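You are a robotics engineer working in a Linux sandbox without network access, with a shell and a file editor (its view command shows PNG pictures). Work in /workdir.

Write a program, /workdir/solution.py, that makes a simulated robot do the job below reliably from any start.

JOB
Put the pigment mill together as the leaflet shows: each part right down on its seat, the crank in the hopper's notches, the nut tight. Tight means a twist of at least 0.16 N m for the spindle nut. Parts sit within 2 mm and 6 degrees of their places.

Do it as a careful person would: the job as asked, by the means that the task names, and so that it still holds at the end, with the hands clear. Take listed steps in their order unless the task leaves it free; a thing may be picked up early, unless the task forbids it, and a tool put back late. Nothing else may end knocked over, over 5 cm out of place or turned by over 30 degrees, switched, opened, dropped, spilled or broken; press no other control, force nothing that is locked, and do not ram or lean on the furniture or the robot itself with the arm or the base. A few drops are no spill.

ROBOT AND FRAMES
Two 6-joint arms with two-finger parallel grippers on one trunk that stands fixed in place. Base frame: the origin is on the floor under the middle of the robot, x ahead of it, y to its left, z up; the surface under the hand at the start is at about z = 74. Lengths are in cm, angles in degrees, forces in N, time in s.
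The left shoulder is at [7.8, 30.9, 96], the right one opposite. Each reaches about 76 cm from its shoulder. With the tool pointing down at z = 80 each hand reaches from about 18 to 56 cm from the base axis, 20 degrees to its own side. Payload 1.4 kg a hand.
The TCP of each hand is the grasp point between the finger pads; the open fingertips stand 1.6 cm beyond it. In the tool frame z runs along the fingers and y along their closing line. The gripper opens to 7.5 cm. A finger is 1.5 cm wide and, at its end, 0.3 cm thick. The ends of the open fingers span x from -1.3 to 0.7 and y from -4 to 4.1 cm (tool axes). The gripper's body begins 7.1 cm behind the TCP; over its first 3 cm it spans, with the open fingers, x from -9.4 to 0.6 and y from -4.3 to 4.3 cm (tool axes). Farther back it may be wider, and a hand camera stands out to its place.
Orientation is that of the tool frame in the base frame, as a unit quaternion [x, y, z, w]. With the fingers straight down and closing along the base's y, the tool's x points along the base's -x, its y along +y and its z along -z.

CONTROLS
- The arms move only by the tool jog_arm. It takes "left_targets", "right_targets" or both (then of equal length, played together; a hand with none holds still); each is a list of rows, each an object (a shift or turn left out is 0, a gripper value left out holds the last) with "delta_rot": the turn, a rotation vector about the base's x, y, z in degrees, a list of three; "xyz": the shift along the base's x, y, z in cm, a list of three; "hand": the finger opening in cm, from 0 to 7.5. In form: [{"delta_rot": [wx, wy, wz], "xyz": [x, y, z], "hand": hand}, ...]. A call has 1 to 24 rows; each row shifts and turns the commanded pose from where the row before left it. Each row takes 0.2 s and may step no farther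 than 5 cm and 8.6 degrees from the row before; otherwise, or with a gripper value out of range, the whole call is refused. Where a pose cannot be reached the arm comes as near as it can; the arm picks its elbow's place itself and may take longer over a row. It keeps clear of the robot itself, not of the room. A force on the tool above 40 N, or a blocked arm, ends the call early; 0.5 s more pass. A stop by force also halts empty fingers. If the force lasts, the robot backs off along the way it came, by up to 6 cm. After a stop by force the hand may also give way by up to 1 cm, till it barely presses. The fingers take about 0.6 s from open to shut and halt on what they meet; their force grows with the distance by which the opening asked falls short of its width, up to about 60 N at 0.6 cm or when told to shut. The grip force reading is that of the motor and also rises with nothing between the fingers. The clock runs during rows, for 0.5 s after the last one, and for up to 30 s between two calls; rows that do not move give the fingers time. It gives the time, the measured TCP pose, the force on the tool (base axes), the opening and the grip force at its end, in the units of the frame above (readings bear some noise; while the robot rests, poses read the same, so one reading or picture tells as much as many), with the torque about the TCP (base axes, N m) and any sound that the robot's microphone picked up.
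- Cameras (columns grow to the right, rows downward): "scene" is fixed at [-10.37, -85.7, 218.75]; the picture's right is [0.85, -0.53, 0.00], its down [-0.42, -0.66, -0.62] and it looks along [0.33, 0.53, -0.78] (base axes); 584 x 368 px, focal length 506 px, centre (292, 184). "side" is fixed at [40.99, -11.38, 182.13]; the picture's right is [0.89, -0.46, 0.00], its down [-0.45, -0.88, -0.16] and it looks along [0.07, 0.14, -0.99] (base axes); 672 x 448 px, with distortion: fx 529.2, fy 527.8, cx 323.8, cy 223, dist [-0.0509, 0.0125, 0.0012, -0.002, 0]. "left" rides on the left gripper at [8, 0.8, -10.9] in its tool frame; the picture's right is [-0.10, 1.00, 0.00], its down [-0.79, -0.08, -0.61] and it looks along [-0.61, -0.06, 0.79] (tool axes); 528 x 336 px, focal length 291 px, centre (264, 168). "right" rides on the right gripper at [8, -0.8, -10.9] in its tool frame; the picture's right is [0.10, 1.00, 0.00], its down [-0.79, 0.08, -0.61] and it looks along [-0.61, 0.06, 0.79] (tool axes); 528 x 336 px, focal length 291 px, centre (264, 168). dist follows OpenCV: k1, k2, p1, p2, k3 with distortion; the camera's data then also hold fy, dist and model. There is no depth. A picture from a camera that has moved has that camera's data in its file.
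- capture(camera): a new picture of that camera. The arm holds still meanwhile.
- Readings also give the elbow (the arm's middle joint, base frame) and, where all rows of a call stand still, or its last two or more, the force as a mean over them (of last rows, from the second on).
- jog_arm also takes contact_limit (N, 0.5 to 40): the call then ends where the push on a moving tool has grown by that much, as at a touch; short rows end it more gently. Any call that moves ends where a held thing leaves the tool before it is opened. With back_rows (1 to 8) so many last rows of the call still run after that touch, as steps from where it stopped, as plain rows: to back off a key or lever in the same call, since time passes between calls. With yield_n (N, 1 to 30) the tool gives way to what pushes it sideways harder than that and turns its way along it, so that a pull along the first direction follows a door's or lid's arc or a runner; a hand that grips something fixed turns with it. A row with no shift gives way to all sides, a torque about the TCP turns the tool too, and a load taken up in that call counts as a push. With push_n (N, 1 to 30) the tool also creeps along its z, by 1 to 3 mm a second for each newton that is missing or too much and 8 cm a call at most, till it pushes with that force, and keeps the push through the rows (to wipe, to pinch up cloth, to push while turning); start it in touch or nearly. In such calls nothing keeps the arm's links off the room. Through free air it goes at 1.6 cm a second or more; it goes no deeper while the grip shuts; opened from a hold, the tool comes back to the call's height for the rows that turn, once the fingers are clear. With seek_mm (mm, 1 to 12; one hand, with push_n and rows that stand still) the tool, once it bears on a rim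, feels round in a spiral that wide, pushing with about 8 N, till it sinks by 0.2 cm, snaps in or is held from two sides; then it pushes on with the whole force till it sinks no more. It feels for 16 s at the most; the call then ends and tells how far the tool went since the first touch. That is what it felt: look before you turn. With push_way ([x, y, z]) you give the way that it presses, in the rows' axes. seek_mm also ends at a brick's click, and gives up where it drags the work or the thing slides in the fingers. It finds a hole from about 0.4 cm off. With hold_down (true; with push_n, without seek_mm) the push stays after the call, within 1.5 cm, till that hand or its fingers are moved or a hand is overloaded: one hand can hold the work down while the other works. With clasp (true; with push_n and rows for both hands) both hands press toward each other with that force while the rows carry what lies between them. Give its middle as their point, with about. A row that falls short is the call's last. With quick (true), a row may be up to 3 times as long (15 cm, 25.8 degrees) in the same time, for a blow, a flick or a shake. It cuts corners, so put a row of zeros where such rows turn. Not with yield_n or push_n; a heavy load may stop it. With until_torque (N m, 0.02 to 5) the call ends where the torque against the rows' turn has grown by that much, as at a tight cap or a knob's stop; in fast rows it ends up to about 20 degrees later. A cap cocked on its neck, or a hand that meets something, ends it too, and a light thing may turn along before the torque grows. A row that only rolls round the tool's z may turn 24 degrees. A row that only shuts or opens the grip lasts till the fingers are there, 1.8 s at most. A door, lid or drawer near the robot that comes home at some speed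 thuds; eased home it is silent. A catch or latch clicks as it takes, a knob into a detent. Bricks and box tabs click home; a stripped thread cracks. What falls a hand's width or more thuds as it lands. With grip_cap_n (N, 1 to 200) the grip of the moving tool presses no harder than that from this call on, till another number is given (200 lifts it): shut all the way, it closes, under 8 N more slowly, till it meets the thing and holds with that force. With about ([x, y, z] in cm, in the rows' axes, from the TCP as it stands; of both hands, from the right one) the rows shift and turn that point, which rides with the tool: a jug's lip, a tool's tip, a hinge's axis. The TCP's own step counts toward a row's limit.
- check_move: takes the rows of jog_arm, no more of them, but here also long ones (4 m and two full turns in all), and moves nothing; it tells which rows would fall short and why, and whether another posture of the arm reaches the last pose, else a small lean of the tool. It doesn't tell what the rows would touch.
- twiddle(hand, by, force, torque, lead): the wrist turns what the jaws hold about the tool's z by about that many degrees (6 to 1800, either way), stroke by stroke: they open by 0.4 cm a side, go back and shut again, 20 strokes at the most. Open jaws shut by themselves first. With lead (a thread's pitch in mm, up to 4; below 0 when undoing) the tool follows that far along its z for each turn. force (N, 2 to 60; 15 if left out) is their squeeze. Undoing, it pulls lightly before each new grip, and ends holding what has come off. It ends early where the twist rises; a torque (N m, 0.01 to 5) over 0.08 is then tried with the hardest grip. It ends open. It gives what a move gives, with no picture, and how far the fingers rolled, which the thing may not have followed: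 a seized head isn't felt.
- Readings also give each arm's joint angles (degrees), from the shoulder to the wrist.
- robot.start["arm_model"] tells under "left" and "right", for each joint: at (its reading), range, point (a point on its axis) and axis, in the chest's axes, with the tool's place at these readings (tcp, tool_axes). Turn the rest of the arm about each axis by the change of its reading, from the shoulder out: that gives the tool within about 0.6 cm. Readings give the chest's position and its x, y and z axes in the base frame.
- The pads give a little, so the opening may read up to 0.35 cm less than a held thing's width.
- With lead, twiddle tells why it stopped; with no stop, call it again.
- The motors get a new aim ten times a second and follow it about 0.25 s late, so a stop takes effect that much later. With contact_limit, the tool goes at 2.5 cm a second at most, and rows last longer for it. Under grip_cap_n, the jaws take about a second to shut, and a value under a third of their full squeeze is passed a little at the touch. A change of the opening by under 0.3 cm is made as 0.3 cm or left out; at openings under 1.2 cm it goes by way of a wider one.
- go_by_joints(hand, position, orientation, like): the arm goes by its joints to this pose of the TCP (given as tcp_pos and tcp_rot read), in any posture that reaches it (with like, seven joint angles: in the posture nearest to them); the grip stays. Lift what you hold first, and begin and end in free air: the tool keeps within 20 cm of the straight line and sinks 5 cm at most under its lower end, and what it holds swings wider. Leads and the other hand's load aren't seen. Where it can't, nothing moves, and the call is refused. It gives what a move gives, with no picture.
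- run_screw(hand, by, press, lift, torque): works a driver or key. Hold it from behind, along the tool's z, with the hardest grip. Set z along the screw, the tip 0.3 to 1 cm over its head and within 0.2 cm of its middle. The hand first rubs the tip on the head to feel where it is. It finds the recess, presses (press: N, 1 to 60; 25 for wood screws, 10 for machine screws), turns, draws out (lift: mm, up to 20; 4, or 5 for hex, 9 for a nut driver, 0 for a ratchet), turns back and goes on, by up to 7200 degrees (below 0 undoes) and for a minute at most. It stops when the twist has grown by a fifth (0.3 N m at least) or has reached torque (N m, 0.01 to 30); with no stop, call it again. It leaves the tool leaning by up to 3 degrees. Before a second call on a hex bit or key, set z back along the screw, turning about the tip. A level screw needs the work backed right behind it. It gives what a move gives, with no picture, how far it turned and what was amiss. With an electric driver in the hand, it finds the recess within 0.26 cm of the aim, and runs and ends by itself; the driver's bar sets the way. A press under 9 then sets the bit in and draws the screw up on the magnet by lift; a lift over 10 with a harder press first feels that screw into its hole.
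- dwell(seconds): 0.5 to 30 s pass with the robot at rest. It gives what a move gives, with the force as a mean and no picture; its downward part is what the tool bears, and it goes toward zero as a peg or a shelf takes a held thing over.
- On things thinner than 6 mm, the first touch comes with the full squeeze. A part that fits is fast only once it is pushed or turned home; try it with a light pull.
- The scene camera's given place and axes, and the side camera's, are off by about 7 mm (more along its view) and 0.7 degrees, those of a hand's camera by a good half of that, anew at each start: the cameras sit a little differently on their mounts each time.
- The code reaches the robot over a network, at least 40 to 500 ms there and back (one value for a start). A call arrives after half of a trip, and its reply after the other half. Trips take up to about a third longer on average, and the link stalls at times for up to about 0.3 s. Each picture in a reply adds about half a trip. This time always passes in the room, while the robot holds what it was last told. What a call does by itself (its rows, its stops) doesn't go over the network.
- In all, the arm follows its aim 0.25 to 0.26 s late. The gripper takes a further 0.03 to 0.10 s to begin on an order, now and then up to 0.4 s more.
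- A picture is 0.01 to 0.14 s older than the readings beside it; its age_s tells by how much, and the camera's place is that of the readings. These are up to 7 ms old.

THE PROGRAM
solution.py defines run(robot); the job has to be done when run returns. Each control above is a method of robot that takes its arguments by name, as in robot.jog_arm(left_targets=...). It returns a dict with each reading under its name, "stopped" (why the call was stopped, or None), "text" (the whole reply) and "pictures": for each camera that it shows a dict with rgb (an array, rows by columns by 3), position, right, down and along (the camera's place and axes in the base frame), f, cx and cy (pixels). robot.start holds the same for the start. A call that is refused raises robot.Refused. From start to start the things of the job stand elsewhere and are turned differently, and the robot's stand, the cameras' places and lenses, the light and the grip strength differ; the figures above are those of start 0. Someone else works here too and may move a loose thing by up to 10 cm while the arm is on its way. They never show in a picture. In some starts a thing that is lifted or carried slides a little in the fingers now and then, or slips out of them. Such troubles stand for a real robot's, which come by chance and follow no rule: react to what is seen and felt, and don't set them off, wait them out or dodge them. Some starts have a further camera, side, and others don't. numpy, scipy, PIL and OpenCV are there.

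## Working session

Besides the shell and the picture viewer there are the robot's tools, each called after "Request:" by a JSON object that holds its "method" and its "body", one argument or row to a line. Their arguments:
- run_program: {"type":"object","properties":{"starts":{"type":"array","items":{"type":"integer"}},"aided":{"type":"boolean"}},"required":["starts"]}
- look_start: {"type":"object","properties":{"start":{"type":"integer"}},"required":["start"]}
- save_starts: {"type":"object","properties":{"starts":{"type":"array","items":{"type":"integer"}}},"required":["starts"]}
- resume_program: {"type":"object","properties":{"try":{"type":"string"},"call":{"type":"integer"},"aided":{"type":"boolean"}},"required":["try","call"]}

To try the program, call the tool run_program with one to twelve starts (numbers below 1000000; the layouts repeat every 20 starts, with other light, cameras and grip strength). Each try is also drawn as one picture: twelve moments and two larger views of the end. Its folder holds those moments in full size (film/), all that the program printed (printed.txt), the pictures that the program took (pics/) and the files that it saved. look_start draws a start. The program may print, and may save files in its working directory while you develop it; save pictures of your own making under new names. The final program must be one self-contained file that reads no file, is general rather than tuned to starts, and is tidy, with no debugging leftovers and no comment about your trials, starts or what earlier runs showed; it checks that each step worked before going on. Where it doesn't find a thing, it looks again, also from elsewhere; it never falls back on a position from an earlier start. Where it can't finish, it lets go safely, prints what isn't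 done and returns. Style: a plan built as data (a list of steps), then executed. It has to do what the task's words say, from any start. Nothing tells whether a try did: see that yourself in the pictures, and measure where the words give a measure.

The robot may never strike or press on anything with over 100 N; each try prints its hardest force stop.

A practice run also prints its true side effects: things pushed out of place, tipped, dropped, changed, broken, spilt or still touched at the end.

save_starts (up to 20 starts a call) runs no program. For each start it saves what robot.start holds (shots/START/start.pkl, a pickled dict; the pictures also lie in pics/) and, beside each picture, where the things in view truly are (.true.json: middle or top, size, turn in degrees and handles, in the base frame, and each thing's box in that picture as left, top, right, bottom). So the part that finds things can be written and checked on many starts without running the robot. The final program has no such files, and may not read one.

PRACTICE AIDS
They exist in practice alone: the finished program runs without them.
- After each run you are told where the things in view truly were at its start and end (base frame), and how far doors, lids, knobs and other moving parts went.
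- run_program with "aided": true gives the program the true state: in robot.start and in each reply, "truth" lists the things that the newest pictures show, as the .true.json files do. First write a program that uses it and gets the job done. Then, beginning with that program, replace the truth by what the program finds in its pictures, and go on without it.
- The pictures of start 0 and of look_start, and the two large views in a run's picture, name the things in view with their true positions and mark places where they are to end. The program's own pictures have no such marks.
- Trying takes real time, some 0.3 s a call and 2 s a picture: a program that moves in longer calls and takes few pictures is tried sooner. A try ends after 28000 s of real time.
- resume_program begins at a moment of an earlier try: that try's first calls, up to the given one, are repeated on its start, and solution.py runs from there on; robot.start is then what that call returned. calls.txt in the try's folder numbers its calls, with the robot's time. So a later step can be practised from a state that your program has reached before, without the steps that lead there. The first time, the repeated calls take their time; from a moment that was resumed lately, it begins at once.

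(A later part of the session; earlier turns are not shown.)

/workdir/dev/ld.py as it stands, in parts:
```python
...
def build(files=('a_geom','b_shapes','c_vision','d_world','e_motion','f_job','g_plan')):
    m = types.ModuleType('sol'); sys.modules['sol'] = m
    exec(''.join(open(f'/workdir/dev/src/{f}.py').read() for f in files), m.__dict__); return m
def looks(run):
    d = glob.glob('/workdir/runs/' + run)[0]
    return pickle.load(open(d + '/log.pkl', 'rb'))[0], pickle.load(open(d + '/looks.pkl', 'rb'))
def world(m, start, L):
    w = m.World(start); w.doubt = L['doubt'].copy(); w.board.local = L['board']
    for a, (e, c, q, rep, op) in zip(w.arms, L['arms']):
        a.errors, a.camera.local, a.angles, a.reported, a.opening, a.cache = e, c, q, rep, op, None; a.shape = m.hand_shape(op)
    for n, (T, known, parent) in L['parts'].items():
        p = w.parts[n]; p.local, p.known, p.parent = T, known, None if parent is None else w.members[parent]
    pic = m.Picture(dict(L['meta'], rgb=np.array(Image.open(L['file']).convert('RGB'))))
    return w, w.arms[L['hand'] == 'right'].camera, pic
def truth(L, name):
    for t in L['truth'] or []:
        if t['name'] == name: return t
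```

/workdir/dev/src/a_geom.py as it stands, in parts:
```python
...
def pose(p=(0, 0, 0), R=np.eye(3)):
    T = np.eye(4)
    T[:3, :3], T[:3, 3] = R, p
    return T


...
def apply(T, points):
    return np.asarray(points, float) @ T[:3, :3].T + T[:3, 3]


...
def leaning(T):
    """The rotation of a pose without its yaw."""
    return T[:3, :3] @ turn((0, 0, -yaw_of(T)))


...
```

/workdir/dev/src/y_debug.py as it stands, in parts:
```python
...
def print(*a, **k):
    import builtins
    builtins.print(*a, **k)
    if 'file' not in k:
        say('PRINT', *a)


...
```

```bash
cd /workdir/runs; for s in 22 40 46 57; do echo == $s; sed -n '/PLAN copper/,/PLAN crank/p' 019_start$s/dbg.txt | grep -v "approach" | cut -c1-200 | sed -n '/STRESS copp/,$p' | head -34; done
```

```text
== 22
[ 275  293.1] STRESS copper hopper [0. 0. 0.] -5.6
[ 277  296.8]     sink 9.81 behind 0.0 [-0.14  0.28] [-0.8 -0.4  0.4]
[ 279  297.7] 63 left confirm mill 0.72 beds 0.67 runn 0.71 cran 0.77 spin 0.72 copp 0.68 y-90
[ 280  297.7] 64 right confirm mill 0.70 beds 0.61 runn 0.59 copp 0.59/0.67
[ 280  297.7]    copper hopper rel [0.09 0.67 9.65] yaw -89.6 (mill -0.5) tilt [0.81 0.04] TRUE [54.6, -1.8, 86.8] yaw -90.0 tilt 0 foot 85.1 F [0.2 0.6 0.7] w 5.64
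[ 287  305.5]     sink 9.33 behind 0.5 [ 0.5 -0.4] [-3.5  2.3  4.5]
[ 289  306.4] 65 left confirm mill 0.71 beds 0.60 runn 0.74 cran 0.75 spin 0.66 copp 0.67 y-96
[ 290  306.4] 66 right confirm mill 0.71 beds 0.55 runn 0.61 copp 0.56/0.63
[ 290  306.4]    copper hopper rel [ 0.4  -0.35  9.4 ] yaw -95.9 (mill -0.5) tilt [0.98 0.26] TRUE [54.9, -2.7, 86.6] yaw -97.0 tilt 1 foot 84.8 F [-3.4  1.3  5.1] w 5.64
[ 298  316.0]     STIR 4 sank 0.0 [-0.03 -0.28  9.55] [ 6.1 -3.8 -0.1] lean 43
[ 298  316.0]     sink 9.55 behind 0.5 [-0.03 -0.28] [ 6.1 -3.8 -0.1]
[ 300  316.9] 67 left confirm mill 0.66 beds 0.68 runn 0.64 cran 0.78 spin 0.68 copp 0.59/0.71 y-98
[ 301  316.9] 68 right confirm mill 0.63 beds 0.60 runn 0.26! copp 0.59
[ 301  316.9]    copper hopper rel [-0.1   0.11  9.46] yaw -97.7 (mill -0.5) tilt [1.57 1.54] TRUE [54.6, -2.1, 86.5] yaw -98.0 tilt 2 foot 84.6 F [ 6.3 -3.3 -0.4] w 5.61
[ 304  321.2]     sink 9.94 behind 0.0 [-0.32  0.16] [ 2.7 -1.1 -2.9]
[ 306  322.1] 69 left confirm mill 0.64 beds 0.60 runn 0.71 cran 0.77 spin 0.72 copp 0.71 y-96
[ 307  322.1] 70 right confirm mill 0.67 beds 0.62 runn 0.36 copp 0.63
[ 307  322.1]    copper hopper rel [-0.34  0.14  9.88] yaw -95.9 (mill -0.5) tilt [0.15 0.76] TRUE [54.3, -2.0, 86.9] yaw -96.0 tilt 0 foot 85.2 F [ 3.8 -3.  -2.4] w 5.61
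[ 315  330.8]     sink 9.03 behind 0.49 [ 0.51 -0.4 ] [-5.3  3.   4.5]
[ 317  331.6] 71 left confirm mill 0.73 beds 0.63 runn 0.70 cran 0.74 spin 0.66 copp 0.21/0.40/0.42!
[ 318  331.6] 72 right confirm mill 0.70 beds 0.53 runn 0.54 copp 0.34!
[ 318  331.6] PRINT Trouble with the copper hopper: lost sight of the copper hopper.
[ 327  348.1]     sink 0.39 behind 0.21 [-1.33 27.34] [-1.1  0.1  5.4]
[ 334  357.5] 73 left find mill 0.77 beds 0.53 runn 0.83 S:copp 0.65
[ 338  363.9] 74 left find mill 0.77 beds 0.51 runn 0.65 S:copp 0.66@[52.  24.6 75.2] y-34 t0
[ 338  363.9] PLAN copper hopper left [ 13.85  40.   -55.43] TRUE [52.9, 24.8, 77.0] yaw -34.0 tilt 0 foot 75.3
[ 339  363.9] 75 right watch mill 0.67/0.75 beds 0.67 Y:runn -90 runn 0.76 copp 0.75
[ 361  388.6] 79 left carry copp 0.71 y-34
[ 366  396.0] 80 left confirm mill 0.77 runn 0.76 cran 0.75 spin 0.79 copp 0.72 y-92
[ 367  396.0] 81 right confirm mill 0.72 beds 0.65 runn 0.70 copp 0.60/0.72
[ 367  396.0]    copper hopper rel [-0.4  -0.09 15.97] yaw -92.9 (mill -0.5) tilt [-0.    0.46] TRUE [54.4, -1.9, 92.9] yaw -92.0 tilt 0 foot 91.2 F [-5.7  4.5 -2.3] w 5.64
[ 373  401.6] 82 left confirm mill 0.72 runn 0.74 cran 0.74 spin 0.76 copp 0.72 y-91
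[ 374  401.6] 83 right confirm mill 0.71 beds 0.66 runn 0.68 copp 0.58/0.67
[ 374  401.6]    copper hopper rel [ 0.09  0.15 14.41] yaw -92.0 (mill -0.4) tilt [ 0.04 -0.31] TRUE [54.7, -1.8, 91.3] yaw -91.0 tilt 0 foot 89.6 F [-0.3 -0.6 -2.9] w 5.64
== 40
[ 216  240.5] STRESS copper hopper [ 0.23 -0.26  0.  ] 6.0
[ 218  244.6]     sink 10.23 behind 0.25 [-0.01  0.07] [-0.9  0.3  1.6]
[ 220  245.5] 51 left confirm mill 0.73 beds 0.64 runn 0.73 cran 0.76 spin 0.70 copp 0.67 y-90
[ 221  245.5] 52 right confirm mill 0.62 beds 0.41 runn 0.57 copp 0.61
[ 221  245.5]    copper hopper rel [ 0.1   0.05 10.32] yaw -89.7 (mill 0.3) tilt [-0.21 -0.35] TRUE [54.5, -1.9, 87.3] yaw -91.0 tilt 0 foot 85.6 F [-0.1  0.2  1.7] w 5.65
[ 229  254.3]     sink 8.93 behind 0.47 [ 0.5  -0.47] [-3.1  2.5 12.5]
[ 231  255.2] 53 left confirm mill 0.74 beds 0.59 runn 0.75 cran 0.76 spin 0.71 copp 0.26/0.39/0.38!
[ 232  255.2] 54 right confirm mill 0.58 beds 0.44 runn 0.48 copp 0.27/0.42!
[ 232  255.2] PRINT Trouble with the copper hopper: lost sight of the copper hopper.
[ 242  273.1]     sink 0.24 behind 0.21 [-1.66 27.47] [-1.6  0.1  4.9]
[ 249  281.8] 55 left find mill 0.77 beds 0.54 runn 0.82 S:copp 0.67@[52.2 25.2 75. ] y-33 t0
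[ 249  281.8] PLAN copper hopper left [ 15.06  40.   -56.32] TRUE [52.5, 24.8, 77.0] yaw -34.0 tilt 0 foot 75.3
[ 250  281.8] 56 right watch mill 0.67 beds 0.52 Y:runn -89 runn 0.65 copp 0.70
[ 272  308.1] 60 left carry copp 0.71 y-34
[ 277  315.7] 61 left confirm mill 0.77 runn 0.79 cran 0.77 spin 0.74 copp 0.64 y-89
[ 278  315.7] 62 right confirm mill 0.63 beds 0.46 runn 0.59 copp 0.56/0.62
[ 278  315.7]    copper hopper rel [-0.38  0.25 15.85] yaw -89.5 (mill 0.4) tilt [ 1.49 -0.03] TRUE [54.2, -1.7, 92.8] yaw -90.0 tilt 1 foot 91.0 F [-5.9  4.  -2.3] w 5.65
[ 285  322.7] 63 left confirm mill 0.73 runn 0.75 cran 0.75 spin 0.76 copp 0.66 y-89
[ 286  322.7] 64 right confirm mill 0.63 beds 0.47 runn 0.63 copp 0.66
[ 286  322.7]    copper hopper rel [-0.01  0.06 14.28] yaw -88.8 (mill 0.4) tilt [-0.33  0.05] TRUE [54.4, -2.0, 91.3] yaw -90.0 tilt 0 foot 89.6 F [-0.8  0.3 -3.9] w 5.65
[ 289  326.7]     sink 12.98 behind 0.0 [-0.3   0.12] [1.4 0.  1.1]
[ 291  327.6] 65 left confirm mill 0.78 runn 0.81 cran 0.76 spin 0.72 copp 0.68 y-89
[ 292  327.6] 66 right confirm mill 0.59 beds 0.50 runn 0.55 copp 0.66
[ 292  327.6]    copper hopper rel [-0.04  0.24 13.13] yaw -88.7 (mill 0.4) tilt [0.58 0.16] TRUE [54.4, -1.8, 90.2] yaw -90.0 tilt 1 foot 88.4 F [ 1.   0.3 -0.5] w 5.65
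[ 292  327.6] STRESS copper hopper [-0. -0.  0.] -5.9
[ 294  331.6]     sink 9.71 behind 0.0 [-0.    0.33] [ 0.6 -0.3  1. ]
[ 296  332.5] 67 left confirm mill 0.77 beds 0.69 runn 0.73 cran 0.76 spin 0.68 copp 0.71 y-89
[ 297  332.5] 68 right confirm mill 0.60 beds 0.54 runn 0.48 copp 0.62
[ 297  332.5]    copper hopper rel [0.04 0.19 9.73] yaw -88.8 (mill 0.4) tilt [ 0.56 -0.06] TRUE [54.5, -1.9, 86.8] yaw -90.0 tilt 1 foot 85.0 F [-1.1 -0.2  0.5] w 5.65
[ 304  340.6]     sink 9.12 behind 0.32 [ 0.25 -0.19] [-2.   2.   8.1]
[ 306  341.5] 69 left confirm mill 0.74 beds 0.64 runn 0.71 cran 0.78 spin 0.68 copp 0.42/0.67 y-95
[ 307  341.5] 70 right confirm mill 0.60/0.67 beds 0.50 runn 0.56 copp 0.63
[ 307  341.5]    copper hopper rel [ 0.14 -0.08  9.31] yaw -94.6 (mill 0.4) tilt [3.49 2.8 ] TRUE [54.7, -2.2, 86.3] yaw -96.0 tilt 5 foot 84.3 F [-2.4  0.8  7.3] w 5.65
[ 315  352.6]     STIR 4 sank 0.3 [-0.24 -0.08  9.01] [ 5.3 -2.8  3.3] lean 45
== 46
[ 448  418.2] STRESS copper hopper [0.12 0.33 0.  ] 25
[ 450  421.6]     sink 9.96 behind 0.0 [ 0.34 -0.34] [-0.8  0.1  0.8]
[ 452  422.3] 102 left confirm mill 0.62 beds 0.50 runn 0.48 cran 0.59 spin 0.57 copp 0.56 y-92
[ 453  422.3] 103 right confirm mill 0.61 beds 0.43 runn 0.52 copp 0.62
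[ 453  422.3]    copper hopper rel [ 0.45 -0.37  9.98] yaw -91.8 (mill -1.0) tilt [-1.19 -1.01] TRUE [54.9, -2.1, 87.0] yaw -91.0 tilt 2 foot 85.2 F [-0.3 -0.4  1. ] w 5.6
[ 461  430.6]     sink 9.22 behind 0.59 [ 1.05 -0.21] [-0.1 -0.6  6.4]
[ 464  432.1] 104 left confirm mill 0.55 beds 0.32! runn 0.48 cran 0.61 copp 0.13/0.35/0.36!
[ 465  432.1] 105 right confirm mill 0.61 beds 0.45 runn 0.51 copp 0.18!
[ 465  432.1] PRINT Trouble with the copper hopper: lost sight of the copper hopper.
[ 475  448.0]     sink 0.35 behind 0.29 [-1.   27.42] [-1.5 -0.9  6.4]
[ 482  456.8] 106 left find mill 0.61 beds 0.70 runn 0.65 S:copp 0.61
[ 486  462.3] 107 left find mill 0.59 beds 0.61 runn 0.47 S:copp 0.55
[ 490  468.7] 108 left find mill 0.58 beds 0.51 runn 0.58 cran 0.42 spin 0.49 S:copp 0.62
[ 494  474.5] 109 left find mill 0.58 beds 0.60 runn 0.58 cran 0.50 spin 0.44 S:copp 0.53
[ 498  480.9] 110 right find mill 0.65 beds 0.69 runn 0.70 cran 0.73 spin 0.44 S:copp 0.65@[52.6 23.8 75.1] y-27 t0
[ 498  480.9] PLAN copper hopper left [ 21.38  40.   -64.57] TRUE [53.0, 24.9, 77.0] yaw -33.0 tilt 0 foot 75.3
[ 502  486.0] 111 right watch mill 0.66 beds 0.54 Y:runn -91 runn 0.71 copp 0.71
[ 526  509.6] 115 left carry copp 0.58 y-35
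[ 531  516.4] 116 left confirm mill 0.49/0.56 runn 0.49 cran 0.61 spin 0.62 copp 0.63 y-88
[ 532  516.4] 117 right confirm mill 0.61 beds 0.50 runn 0.58 copp 0.61/0.69
[ 532  516.4]    copper hopper rel [-0.24  0.04 15.96] yaw -88.1 (mill -1.1) tilt [1.2  0.77] TRUE [54.3, -1.6, 92.9] yaw -88.0 tilt 1 foot 91.1 F [-3.2  3.  -1.6] w 5.54
[ 544  526.4] 118 left confirm mill 0.55 runn 0.59 cran 0.60 spin 0.66 copp 0.61 y-90
[ 545  526.4] 119 right confirm mill 0.59 beds 0.49 runn 0.55 copp 0.62
[ 545  526.4]    copper hopper rel [ 0.19  0.01 14.5 ] yaw -89.6 (mill -1.2) tilt [-0.07 -0.62] TRUE [54.7, -1.8, 91.5] yaw -89.0 tilt 1 foot 89.7 F [-0.6  1.1 -2.7] w 5.54
[ 549  530.5]     sink 13.31 behind 0.15 [-0.03 -0.07] [0.2 0.  0.7]
[ 551  531.3] 120 left confirm mill 0.52 runn 0.51 cran 0.62 spin 0.62 copp 0.61 y-89
[ 552  531.3] 121 right confirm mill 0.60 beds 0.51 runn 0.55 copp 0.61
[ 552  531.3]    copper hopper rel [ 0.1   0.03 13.4 ] yaw -88.9 (mill -1.2) tilt [-0.16 -0.12] TRUE [54.6, -1.7, 90.4] yaw -88.0 tilt 1 foot 88.6 F [ 0.1 -0.5  0.6] w 5.54
[ 552  531.3] STRESS copper hopper [0. 0. 0.] -5.7
[ 555  535.4]     sink 9.8 behind 0.0 [-0.03  0.35] [-0.5 -0.1  0.1]
[ 557  536.2] 122 left confirm mill 0.56 beds 0.43 runn 0.38 cran 0.61 spin 0.55 copp 0.53/0.60 y-89
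[ 558  536.2] 123 right confirm mill 0.64 beds 0.59 runn 0.46 copp 0.63/0.70
[ 558  536.2]    copper hopper rel [0.05 0.3  9.68] yaw -88.8 (mill -1.2) tilt [-1.01 -0.9 ] TRUE [54.4, -1.6, 86.8] yaw -88.0 tilt 1 foot 85.0 F [-1.   0.   1.1] w 5.54
[ 567  544.6]     sink 8.65 behind 0.29 [ 0.22 -0.17] [-9.4  5.9 10.2]
== 57
[ 433  578.0] STRESS copper hopper [ 0.31 -0.16  0.  ] 25
[ 435  583.0]     sink 9.72 behind 0.0 [0.06 0.09] [-0.7 -0.8  2.4]
[ 437  584.2] 98 left confirm mill 0.71 beds 0.59 runn 0.64 cran 0.71 spin 0.64 copp 0.68 y-90
[ 438  584.2] 99 right confirm mill 0.71 beds 0.60 runn 0.62 copp 0.63
[ 438  584.2]    copper hopper rel [0.11 0.16 9.66] yaw -90.5 (mill -1.5) tilt [-0.11  0.18] TRUE [54.8, -1.9, 86.7] yaw -89.0 tilt 0 foot 84.9 F [-0.8  0.4  0.1] w 5.67
[ 446  596.4]     sink 9.26 behind 0.47 [ 1.09 -0.56] [ 0.9 -0.6  5.8]
[ 448  597.5] 100 left confirm mill 0.65 beds 0.50 runn 0.62 cran 0.71 copp 0.18/0.47 y-63
[ 449  597.5] 101 right confirm mill 0.68 beds 0.53 runn 0.61 copp 0.20/0.41!
[ 449  597.5]    copper hopper rel [ 0.46 -0.21  9.77] yaw -63.5 (mill -1.5) tilt [0.86 5.64] TRUE [55.4, -2.5, 86.4] yaw -67.0 tilt 14 foot 83.7 F [-3.1  1.1  4. ] w 5.64
[ 457  610.9]     STIR 4 sank 0.0 [ 0.04 -0.24  9.86] [-0.9  1.4  1.4] lean 48
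[ 458  612.2]     sink 9.76 behind 0.58 [ 0.07 -0.23] [ 1.7 -1.6  7.7]
[ 461  614.5] 102 left confirm mill 0.55 beds 0.59 runn 0.48 cran 0.76 copp 0.34/0.59 y-70
[ 462  614.5] 103 right confirm mill 0.64 beds 0.53 runn 0.28! copp 0.63
[ 462  614.5]    copper hopper rel [ 0.03 -0.11  9.43] yaw -70.4 (mill -1.5) tilt [ 5.48 10.03] TRUE [55.0, -2.4, 86.4] yaw -71.0 tilt 11 foot 84.0 F [ 2.2 -1.6  6.7] w 5.64
[ 465  620.9]     sink 9.68 behind 0.0 [-0.75  0.4 ] [-4.1  2.2  0.8]
[ 467  622.0] 104 left confirm mill 0.63 beds 0.70 runn 0.53 cran 0.70 copp 0.32/0.66 y-67
[ 468  622.0] 105 right confirm mill 0.69 beds 0.60 runn 0.37 copp 0.67
[ 468  622.0]    copper hopper rel [-0.42  0.29  9.51] yaw -67.0 (mill -1.5) tilt [-2.46 -5.97] TRUE [54.1, -1.7, 86.5] yaw -66.0 tilt 6 foot 84.4 F [-2.6  1.7 -0.5] w 5.64
[ 476  633.5]     sink 9.36 behind 0.6 [ 0.63 -0.1 ] [-3.6  1.   5.9]
[ 478  634.8] 106 left confirm mill 0.63 beds 0.48 runn 0.62 cran 0.65 copp 0.24/0.63 y-66
[ 479  634.8] 107 right confirm mill 0.72 beds 0.60 runn 0.62 copp 0.65
[ 479  634.8]    copper hopper rel [ 0.16 -0.14  9.45] yaw -66.4 (mill -1.5) tilt [2.34 6.14] TRUE [55.0, -2.3, 86.5] yaw -66.0 tilt 6 foot 84.3 F [-2.   1.4  6.9] w 5.62
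[ 487  649.9]     STIR 7 sank 0.0 [-0.03 -0.21  9.47] [-1.5  2.7  1.2] lean 60
[ 487  649.9]     sink 9.47 behind 0.6 [-0.03 -0.21] [-1.5  2.7  1.2]
[ 490  652.1] 108 left confirm mill 0.61 beds 0.71 runn 0.58 cran 0.67 copp 0.57 y-67
[ 491  652.1] 109 right confirm mill 0.67 beds 0.62 runn 0.38 copp 0.51/0.63
[ 491  652.1]    copper hopper rel [0.05 0.26 9.26] yaw -67.1 (mill -1.5) tilt [0.94 0.99] TRUE [54.6, -2.1, 86.4] yaw -67.0 tilt 2 foot 84.6 F [-1.4  1.7  2.2] w 5.62
[ 494  657.8]     sink 9.68 behind 0.0 [-0.4   0.29] [-3.3  3.4 -0.2]
[ 495  657.8] 110 left confirm mill 0.64 beds 0.68 runn 0.62 cran 0.69 copp 0.64 y-67
[ 496  657.8] 111 right confirm mill 0.69 beds 0.61 runn 0.39 copp 0.58
[ 496  657.8]    copper hopper rel [-0.56  0.09  9.65] yaw -66.8 (mill -1.4) tilt [0.83 1.24] TRUE [54.1, -2.0, 86.6] yaw -67.0 tilt 2 foot 84.8 F [-3.3  3.4 -0.2] w 5.62
[ 504  668.9]     sink 9.29 behind 0.71 [ 0.62 -0.01] [-1.5  0.2  4.5]
[ 506  670.0] 112 left confirm mill 0.57 beds 0.54 runn 0.60 cran 0.63 copp 0.30/0.70 y-67
[ 507  670.0] 113 right confirm mill 0.68 beds 0.44 runn 0.60 copp 0.55
```

```bash
cd /workdir/dev; cat replay.py ld.py; ls /workdir/runs/019_start22/pics | head; ls *.py
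```

```text
"""replay.py RUN... : replays a logged run through its own solution.py, and saves the world after each look."""
import sys, os, pickle, glob, importlib.util, tempfile, numpy as np
from PIL import Image
def pics(s, r):
    r = dict(r); P = {}
    for c, v in r.get('pictures', {}).items():
        s.file = s.files.pop(0); assert s.file.endswith(c + '.png'), (s.file, c)
        P[c] = dict(v, rgb=np.array(Image.open(s.file).convert('RGB')))
    r['pictures'] = P
    return r
class Done(BaseException): pass
class Fake:
    class Refused(Exception): pass
    def __init__(s, d):
        s.d = d; s.start, s.L = pickle.load(open(d + '/log.pkl', 'rb')); s.i = 0
        s.files = sorted([f for f in glob.glob(d + '/pics/*.png') if '/000_' not in f], key=lambda f: int(f.split('/')[-1].split('_')[0]))
    def __getattr__(s, name):
        def call(**kw):
            if s.i >= len(s.L): raise Done
            n, k, r = s.L[s.i]; s.i += 1
            assert n == name, (s.i, n, name)
            return pics(s, r)
        return call
def main(d):
    os.chdir(tempfile.mkdtemp())
    spec = importlib.util.spec_from_file_location('sol', d + '/solution.py'); m = importlib.util.module_from_spec(spec); sys.modules['sol'] = m; spec.loader.exec_module(m)
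    m.DBG['snap'] = False
    robot = Fake(d); out = []
    @m.after(m.Job, 'look')
    def _(job, r, hand, *a, **k):
        w = job.world
        out.append(dict(n=m.DBG['n'] - 1, call=robot.i, file=robot.file, hand=hand.name, tag=sys._getframe(2).f_code.co_name + '/' + sys._getframe(3).f_code.co_name + '/' + sys._getframe(4).f_code.co_name, doubt=w.doubt.copy(), board=w.board.local.copy(), truth=m.DBG['truth'],
                        meta=robot.L[robot.i - 1][2]['pictures'][hand.name],
                        arms=[(a.errors.copy(), a.camera.local.copy(), a.angles.copy(), a.reported.copy(), a.opening) for a in w.arms],
                        parts={n: (p.local.copy(), p.known, w.members.index(p.parent) if p.parent else None) for n, p in w.parts.items()}))
        if w.parts['spindle nut'].parent is w.parts['mill base']: raise Done
    try: m.plain_run(m.Spy(robot))
    except Done: pass
    pickle.dump(out, open(d + '/looks.pkl', 'wb')); print(d, len(out), robot.i, len(robot.L))
if __name__ == '__main__':
    for r in sys.argv[1:]:
        for d in sorted(glob.glob('/workdir/runs/' + r)):
            try: main(d)
            except AssertionError as e: print(d, 'diverged', e)
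import sys, pickle, glob, types, numpy as np
from PIL import Image
def build(files=('a_geom','b_shapes','c_vision','d_world','e_motion','f_job','g_plan')):
    m = types.ModuleType('sol'); sys.modules['sol'] = m
    exec(''.join(open(f'/workdir/dev/src/{f}.py').read() for f in files), m.__dict__); return m
def looks(run):
    d = glob.glob('/workdir/runs/' + run)[0]
    return pickle.load(open(d + '/log.pkl', 'rb'))[0], pickle.load(open(d + '/looks.pkl', 'rb'))
def world(m, start, L):
    w = m.World(start); w.doubt = L['doubt'].copy(); w.board.local = L['board']
    for a, (e, c, q, rep, op) in zip(w.arms, L['arms']):
        a.errors, a.camera.local, a.angles, a.reported, a.opening, a.cache = e, c, q, rep, op, None; a.shape = m.hand_shape(op)
    for n, (T, known, parent) in L['parts'].items():
        p = w.parts[n]; p.local, p.known, p.parent = T, known, None if parent is None else w.members[parent]
    pic = m.Picture(dict(L['meta'], rgb=np.array(Image.open(L['file']).convert('RGB'))))
    return w, w.arms[L['hand'] == 'right'].camera, pic
def truth(L, name):
    for t in L['truth'] or []:
        if t['name'] == name: return t
000_left.json
000_left.png
000_right.json
000_right.png
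000_scene.json
000_scene.png
000_side.json
000_side.png
003_left.json
003_left.png
a2.py
c1.py
c2.py
cal0.py
cal1.py
cal2.py
colors.py
crop.py
dims.py
drops.py
e1.py
e2.py
e3.py
e4.py
emb.py
fing.py
fitall.py
fr.py
h1.py
h2.py
h3.py
h4.py
k1.py
k2.py
k3.py
kcal.py
kin.py
ld.py
lg.py
lib0.py
load.py
mont.py
mv.py
p1.py
replay.py
rz.py
shapes0.py
show.py
show2.py
slips.py
sub.py
t1.py
t2.py
t3.py
t4.py
vis0.py
win.py
y1.py
y2.py
y3.py
y4.py
y5.py
y6.py
y7.py
y8.py
zoom.py
```

```bash
cd /workdir/dev; ls /workdir/runs/*/looks.pkl | wc -l; ls /workdir/runs/*/looks.pkl | tail -30; export OMP_NUM_THREADS=1 OPENBLAS_NUM_THREADS=1; (time python3 replay.py '018_start5[1-5]') > r1.log 2>&1 & (time python3 replay.py '018_start5[6-9]' '018_start6*' ) > r2.log 2>&1; wait; cat r1.log r2.log
```

```text
24
/workdir/runs/015_start20/looks.pkl
/workdir/runs/015_start21/looks.pkl
/workdir/runs/015_start22/looks.pkl
/workdir/runs/015_start23/looks.pkl
/workdir/runs/015_start24/looks.pkl
/workdir/runs/015_start25/looks.pkl
/workdir/runs/015_start26/looks.pkl
/workdir/runs/015_start27/looks.pkl
/workdir/runs/015_start28/looks.pkl
/workdir/runs/015_start29/looks.pkl
/workdir/runs/015_start30/looks.pkl
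/workdir/runs/015_start31/looks.pkl
/workdir/runs/016_start21/looks.pkl
/workdir/runs/016_start22/looks.pkl
/workdir/runs/016_start25/looks.pkl
/workdir/runs/016_start26/looks.pkl
/workdir/runs/016_start32/looks.pkl
/workdir/runs/016_start33/looks.pkl
/workdir/runs/016_start34/looks.pkl
/workdir/runs/016_start35/looks.pkl
/workdir/runs/016_start36/looks.pkl
/workdir/runs/016_start37/looks.pkl
/workdir/runs/016_start38/looks.pkl
/workdir/runs/016_start39/looks.pkl
Trouble with the crank: the right hand was stopped: stopped in row 3 (right hand): the held thing left the tool; the commanded pose is now the measured one.
/workdir/runs/018_start51 93 376 688
/workdir/runs/018_start52 90 397 710
Trouble with the copper hopper: the copper hopper does not go down to its seat.
Trouble with the copper hopper: the left hand was stopped: stopped in row 2 (left hand): the force on the tool passed its limit at 46 N (the readings are from after the stop); the commanded pose is now the measured one.
Trouble with the copper hopper: the left hand was stopped: stopped in row 2 (left hand): the force on the tool passed its limit at 43 N (the readings are from after the stop); the commanded pose is now the measured one.
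Trouble with the copper hopper: the left hand was stopped: stopped in row 1 (left hand): the force on the tool passed its limit at 48 N (the readings are from after the stop); the commanded pose is now the measured one.
Trouble with the copper hopper: the left hand was stopped: stopped in row 1 (left hand): the force on the tool passed its limit at 48 N (the readings are from after the stop); the commanded pose is now the measured one.
Trouble with the copper hopper: the left hand was stopped: stopped in row 2 (left hand): the force on the tool passed its limit at 40 N (the readings are from after the stop); the commanded pose is now the measured one.
Trouble with the copper hopper: the left hand was stopped: stopped in row 1 (left hand): the force on the tool passed its limit at 47 N (the readings are from after the stop); the commanded pose is now the measured one.
Stopped: gave up on the copper hopper. Not done: seat the hopper on the runner's square; lay the crank in the hopper's notches; screw the nut onto the spindle; turn the crank as the leaflet shows it; tighten the nut; check that all parts sit right.
While withdrawing: the left hand was stopped: stopped in row 2 (left hand): the force on the tool passed its limit at 40 N (the readings are from after the stop); the commanded pose is now the measured one.
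/workdir/runs/018_start53 87 428 428
/workdir/runs/018_start54 90 393 698
/workdir/runs/018_start55 94 399 702

real	3m46.762s
user	3m42.532s
sys	0m1.548s
/workdir/runs/018_start56 90 387 697
/workdir/runs/018_start57 96 402 700
Trouble with the spindle nut: the right hand was stopped: stopped in row 3 (right hand): the held thing left the tool; the commanded pose is now the measured one.
/workdir/runs/018_start58 96 401 719
/workdir/runs/018_start59 90 376 709
/workdir/runs/018_start60 90 365 712
Trouble with the bedstone: the left hand was stopped: stopped in row 8 (left hand): the held thing left the tool; the commanded pose is now the measured one.
/workdir/runs/018_start61 104 459 785

real	4m50.907s
user	4m46.579s
sys	0m1.641s
```

```bash
cd /workdir/dev; cat > b1.py <<'E'
from ld import *
import sys
np.set_printoptions(suppress=True, precision=2, linewidth=220)
m=build()
name=sys.argv[1]; size={'copper hopper':1.7,'bedstone':1.0,'runner stone':1.5,'spindle nut':.75}[name]
allerr={'l':[], 'r':[]}
for d in sorted(glob.glob('/workdir/runs/01[568]_*/looks.pkl')):
    run=d.split('/')[-2]; start,LL=looks(run); row=[]
    for L in LL:
        T,known,parent=L['parts'][name]
        if not known or parent not in (0,2) or 'confirm' not in L['tag']: continue
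        t,tm=truth(L,name),truth(L,'mill base')
        if not t or not tm: continue
        w,cam,pic=world(m,start,L)
        part,mill=w.parts[name],w.parts['mill base']
        c=m.apply(part.pose(),(0,0,size)); c0=mill.pose()
        est=m.leaning(c0).T@(c-c0[:3,3]); tr=np.array(t['centre'])-np.array([*tm['centre'][:2],75.3])
        e=est-tr
        worker=(parent==0)==(L['hand']=='left')
        allerr['l' if worker else 'r'].append(np.r_[e,tr[2]-size])
        if not worker: row.append('%.1f:%s'%(tr[2]-size,e))
    if len(sys.argv)>2: print(run,' '.join(row[:6]))
for k,v in allerr.items():
    v=np.array(v)
    for lo,hi in ((15,20),(13.7,15),(12,13.7),(9.2,12),(0,9.2)):
        s=v[(v[:,3]>lo)&(v[:,3]<=hi)]
        if len(s): print('worker' if k=='l' else 'both  ',lo,hi,len(s),'mean',s[:,:3].mean(0),'sd',s[:,:3].std(0),'p95 xy',np.percentile(np.hypot(s[:,0],s[:,1]),95).round(2))
E
export OMP_NUM_THREADS=1; python3 b1.py 'copper hopper' v; python3 b1.py bedstone;  python3 b1.py 'runner stone'; python3 b1.py 'spindle nut'
```

```text
015_start20 15.8:[-0.17 -0.07  0.1 ] 14.2:[ 0.01  0.19 -0.01] 13.5:[ 0.04  0.15 -0.06] 9.7:[ 0.1   0.21 -0.07] 8.8:[ 0.02  0.03 -0.04]
015_start21 15.9:[-0.29 -0.38  0.15] 14.6:[-0.2  -0.19  0.08] 13.0:[-0.04 -0.12  0.09] 9.8:[ 0.13  0.16 -0.09] 9.3:[ 0.35 -0.42 -0.25] 15.4:[-0.13 -0.31  0.12]
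015_start22 16.1:[-0.22 -0.28  0.11] 14.7:[-0.18 -0.22  0.08] 14.3:[-0.11 -0.11  0.13] 13.2:[-0.08 -0.03  0.04] 10.1:[-0.05 -0.03 -0.03] 9.4:[-0.1  -0.03 -0.03]
015_start23 16.0:[-0.1  -0.14  0.01] 14.5:[-0.03 -0.11  0.  ] 14.5:[ 0.   -0.04 -0.01] 13.1:[-0.02 -0.14  0.08] 10.2:[ 0.07  0.25 -0.16] 8.8:[ 0.13  0.21 -0.22]
015_start24 16.0:[-0.19 -0.31  0.04] 14.3:[-0.03 -0.07  0.05] 13.1:[-0.01 -0.02 -0.05] 9.7:[ 0.13  0.22 -0.11] 8.8:[ 0.1   0.2  -0.16]
015_start25 15.9:[-0.15 -0.25  0.1 ] 14.8:[-0.09 -0.24  0.17] 14.2:[-0.01 -0.22  0.12] 12.7:[-0.01  0.04  0.05] 9.9:[-0.02  0.03 -0.02] 8.8:[ 0.08  0.16 -0.09]
015_start26 15.9:[-0.19 -0.34  0.12] 14.4:[-0.03  0.03  0.03] 14.6:[-0.05  0.07  0.01] 13.2:[ 0.06  0.17 -0.12] 9.6:[ 0.05  0.12 -0.11] 8.8:[ 0.    0.01 -0.07]
015_start27 15.8:[-0.19 -0.35  0.1 ] 14.4:[-0.11 -0.2   0.06] 12.9:[-0.03 -0.01  0.01] 9.8:[ 0.07  0.31 -0.18] 8.8:[-0.05  0.04 -0.06]
015_start28 15.8:[-0.24 -0.34  0.15] 14.3:[-0.18 -0.21  0.08] 12.8:[-0.15 -0.13  0.05] 9.7:[ 0.01  0.14 -0.14] 8.8:[ 0.05 -0.03 -0.04]
015_start29 15.8:[-0.19 -0.35  0.03] 14.3:[-0.15 -0.26  0.05] 13.3:[-0.1  -0.12  0.02] 10.0:[-0.07  0.03 -0.07] 8.8:[-0.1   0.01 -0.05]
015_start30 15.7:[-0.31 -0.21  0.12] 14.3:[-0.06  0.13  0.01] 14.8:[-0.13  0.07  0.  ] 12.8:[ 0.13  0.32 -0.11] 9.8:[-0.02 -0.03  0.01] 8.8:[-0.07 -0.03 -0.02]
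015_start31 16.0:[-0.29 -0.34  0.06] 14.3:[-0.07 -0.04  0.05] 14.5:[-0.08 -0.03 -0.01] 13.0:[-0.08 -0.11  0.06] 9.7:[-0.04  0.03  0.02] 8.8:[-0.04  0.01 -0.07]
016_start21 16.0:[-0.31 -0.44  0.13] 14.5:[-0.14 -0.14  0.06] 14.2:[-0.22 -0.27  0.1 ] 12.8:[-0.16 -0.18  0.12] 9.7:[ 0.05  0.42 -0.14] 8.8:[ 0.03  0.13 -0.13]
016_start22 15.8:[-0.11 -0.35  0.1 ] 14.4:[-0.03 -0.16  0.03] 14.5:[-0.   -0.    0.03] 13.1:[ 0.01 -0.    0.02] 9.8:[-0.03  0.07  0.01] 9.4:[ 0.19  0.46 -0.35]
016_start25 15.9:[-0.3  -0.34  0.09] 14.9:[-0.16 -0.22  0.07] 14.3:[-0.18 -0.19  0.14] 12.9:[-0.01  0.01  0.03] 9.9:[-0.1  -0.03  0.04] 8.8:[-0.02  0.06 -0.07]
016_start26 15.8:[-0.21 -0.16  0.04] 14.3:[-0.04  0.    0.01] 13.2:[ 0.07  0.18 -0.03] 9.9:[-0.08 -0.02 -0.05] 9.4:[ 0.2  -0.27 -0.29] 16.0:[-0.22 -0.2   0.14]
016_start32 15.9:[-0.01 -0.05  0.08] 14.4:[-0.04 -0.06  0.07] 12.9:[0.04 0.11 0.03] 9.8:[ 0.08  0.14 -0.08] 8.8:[ 0.19  0.27 -0.18]
016_start33 15.6:[-0.28 -0.27  0.08] 14.7:[-0.21 -0.25  0.05] 13.1:[-0.04 -0.02  0.06] 9.8:[-0.1   0.02 -0.03] 9.3:[ 0.06 -0.15 -0.03] 15.5:[-0.33 -0.41  0.15]
016_start34 15.7:[-0.14 -0.1   0.03] 14.4:[-0.02  0.02 -0.01] 13.2:[-0.02 -0.02 -0.02] 10.0:[-0.12 -0.01 -0.03] 9.3:[-0.05  0.03  0.01] 9.6:[-0.02  0.03 -0.05]
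016_start35 15.7:[-0.34 -0.55  0.16] 14.3:[-0.25 -0.37  0.1 ] 12.9:[-0.02 -0.1   0.08] 9.8:[ 0.06  0.25 -0.14] 8.8:[-0.09  0.03 -0.02]
016_start36 15.9:[-0.29 -0.28  0.09] 14.4:[-0.1  -0.07 -0.01] 12.8:[-0.08 -0.04  0.03] 9.9:[-0.08 -0.01  0.03] 8.8:[-0.01 -0.04 -0.04]
016_start37 15.5:[-0.19 -0.32  0.13] 14.4:[-0.15 -0.28  0.1 ] 12.8:[-0.06 -0.19  0.07] 9.7:[ 0.16  0.34 -0.21] 8.8:[-0.1  -0.03 -0.05]
016_start38 15.6:[-0.24 -0.34  0.11] 14.5:[-0.16 -0.23  0.06] 12.8:[-0.11 -0.19  0.13] 9.7:[ 0.06  0.23 -0.12] 8.8:[-0.07  0.05 -0.07]
016_start39 15.7:[-0.4  -0.57  0.2 ] 14.2:[-0.19 -0.38  0.22] 14.5:[-0.21 -0.37  0.17] 12.7:[-0.15 -0.26  0.13] 9.7:[ 0.02  0.2  -0.14] 8.8:[-0.07 -0.02 -0.05]
018_start51 15.9:[-0.2  -0.35  0.06] 14.3:[-0.04  0.02  0.04] 14.4:[-0.03 -0.01 -0.03] 13.1:[ 0.01 -0.05 -0.02] 10.0:[ 0.02 -0.   -0.02] 8.8:[ 0.05  0.03 -0.04]
018_start52 15.9:[-0.24 -0.28  0.06] 14.2:[-0.09  0.    0.07] 14.8:[-0.1  -0.02  0.05] 12.8:[-0.04  0.1  -0.02] 9.9:[ 0.01  0.13 -0.12] 8.8:[-0.06  0.05 -0.06]
018_start53 15.7:[-0.12 -0.33  0.14] 14.0:[-0.07 -0.16  0.15] 13.1:[ 0.02 -0.07  0.11] 9.7:[ 0.23  0.35 -0.2 ] 9.6:[ 0.12  0.27 -0.19] 9.9:[ 0.15  0.26 -0.18]
018_start54 15.8:[-0.1   0.01 -0.02] 14.1:[-0.03 -0.05  0.04] 13.3:[-0.07  0.   -0.01] 9.7:[-0.09 -0.01  0.02] 8.8:[-0.11  0.03 -0.  ]
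018_start55 15.8:[-0.19 -0.29 -0.01] 14.4:[-0.09 -0.05 -0.05] 13.2:[-0.03 -0.06  0.05] 9.9:[-0.06  0.02 -0.03] 8.8:[-0.07 -0.04 -0.03]
018_start56 16.3:[-0.21 -0.38  0.  ] 14.9:[-0.03 -0.07 -0.04] 14.4:[-0.1  -0.02 -0.02] 13.1:[-0.07 -0.04  0.01] 9.7:[-0.04 -0.03  0.03] 8.8:[-0.09 -0.05 -0.04]
018_start57 15.6:[-0.   -0.03 -0.05] 14.5:[-0.06 -0.2  -0.01] 13.3:[ 0.01 -0.06 -0.01] 9.8:[ 0.02  0.02 -0.03] 8.8:[ 0.18  0.31 -0.2 ]
018_start58 15.6:[-0.22 -0.43  0.11] 14.3:[-0.15 -0.25  0.12] 12.9:[-0.14 -0.16  0.08] 10.0:[ 0.04  0.27 -0.13] 8.8:[-0.06 -0.03 -0.03]
018_start59 15.6:[-0.05 -0.03 -0.  ] 14.5:[-0.08 -0.1  -0.03] 13.1:[-0.04 -0.06  0.03] 10.0:[-0.    0.09 -0.15] 8.8:[-0.07 -0.03 -0.05]
018_start60 15.6:[-0.04 -0.    0.  ] 14.3:[-0.02 -0.02  0.02] 12.9:[ 0.09  0.2  -0.05] 9.9:[-0.04 -0.04 -0.01] 8.8:[-0.09 -0.   -0.05]
018_start61 15.9:[-0.24 -0.35  0.11] 14.2:[ 0.01 -0.07 -0.  ] 14.1:[-0.08 -0.24  0.14] 14.2:[-0.06 -0.01 -0.01] 13.1:[-0.01 -0.08  0.03] 9.8:[-0.08  0.    0.05]
worker 15 20 39 mean [ 0.   -0.04 -0.03] sd [0.07 0.07 0.05] p95 xy 0.21
worker 13.7 15 56 mean [-0.03 -0.03 -0.02] sd [0.05 0.04 0.03] p95 xy 0.13
worker 12 13.7 39 mean [-0.04 -0.02 -0.02] sd [0.05 0.05 0.04] p95 xy 0.13
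worker 9.2 12 73 mean [ 0.   -0.01 -0.03] sd [0.09 0.1  0.08] p95 xy 0.29
worker 0 9.2 33 mean [-0.05  0.02 -0.04] sd [0.07 0.06 0.02] p95 xy 0.19
both   15 20 39 mean [-0.2  -0.28  0.08] sd [0.09 0.14 0.06] p95 xy 0.55
both   13.7 15 56 mean [-0.09 -0.11  0.05] sd [0.07 0.13 0.06] p95 xy 0.37
both   12 13.7 39 mean [-0.03 -0.03  0.03] sd [0.07 0.13 0.06] p95 xy 0.27
both   9.2 12 73 mean [ 0.04  0.1  -0.09] sd [0.1  0.15 0.09] p95 xy 0.42
both   0 9.2 33 mean [-0.01  0.06 -0.07] sd [0.08 0.1  0.06] p95 xy 0.34
worker 15 20 36 mean [ 0.01 -0.    0.03] sd [0.08 0.06 0.1 ] p95 xy 0.2
worker 13.7 15 48 mean [-0.03 -0.01 -0.01] sd [0.04 0.04 0.05] p95 xy 0.12
worker 12 13.7 35 mean [-0.   -0.01 -0.02] sd [0.03 0.03 0.04] p95 xy 0.08
worker 0 9.2 102 mean [ 0.01 -0.02 -0.02] sd [0.04 0.03 0.03] p95 xy 0.08
both   15 20 36 mean [-0.06 -0.11  0.04] sd [0.07 0.14 0.06] p95 xy 0.4
both   13.7 15 48 mean [-0.03 -0.02  0.03] sd [0.05 0.07 0.05] p95 xy 0.18
both   12 13.7 35 mean [0.   0.02 0.01] sd [0.04 0.05 0.03] p95 xy 0.13
both   0 9.2 102 mean [-0.01 -0.02  0.01] sd [0.05 0.04 0.05] p95 xy 0.13
worker 15 20 35 mean [0.01 0.03 0.03] sd [0.09 0.05 0.07] p95 xy 0.21
worker 13.7 15 75 mean [-0.04  0.03 -0.  ] sd [0.07 0.04 0.05] p95 xy 0.17
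worker 12 13.7 35 mean [-0.02  0.06 -0.02] sd [0.04 0.04 0.04] p95 xy 0.12
worker 0 9.2 90 mean [ 0.01  0.02 -0.02] sd [0.04 0.04 0.03] p95 xy 0.1
both   15 20 35 mean [-0.07  0.22  0.06] sd [0.07 0.16 0.06] p95 xy 0.54
both   13.7 15 75 mean [-0.06  0.15  0.04] sd [0.07 0.14 0.06] p95 xy 0.42
both   12 13.7 35 mean [-0.02  0.07  0.02] sd [0.04 0.06 0.04] p95 xy 0.18
both   0 9.2 90 mean [-0.09  0.19  0.08] sd [0.09 0.16 0.27] p95 xy 0.49
worker 15 20 33 mean [-0.08 -0.07  0.04] sd [0.07 0.05 0.04] p95 xy 0.2
worker 13.7 15 76 mean [-0.05 -0.03 -0.  ] sd [0.08 0.04 0.04] p95 xy 0.2
worker 12 13.7 35 mean [-0.02 -0.01 -0.01] sd [0.04 0.03 0.02] p95 xy 0.11
both   15 20 33 mean [-0.08  0.18  0.03] sd [0.08 0.14 0.05] p95 xy 0.4
both   13.7 15 76 mean [-0.05  0.07  0.02] sd [0.1  0.13 0.06] p95 xy 0.37
both   12 13.7 35 mean [-0.01 -0.   -0.02] sd [0.05 0.05 0.02] p95 xy 0.13
```

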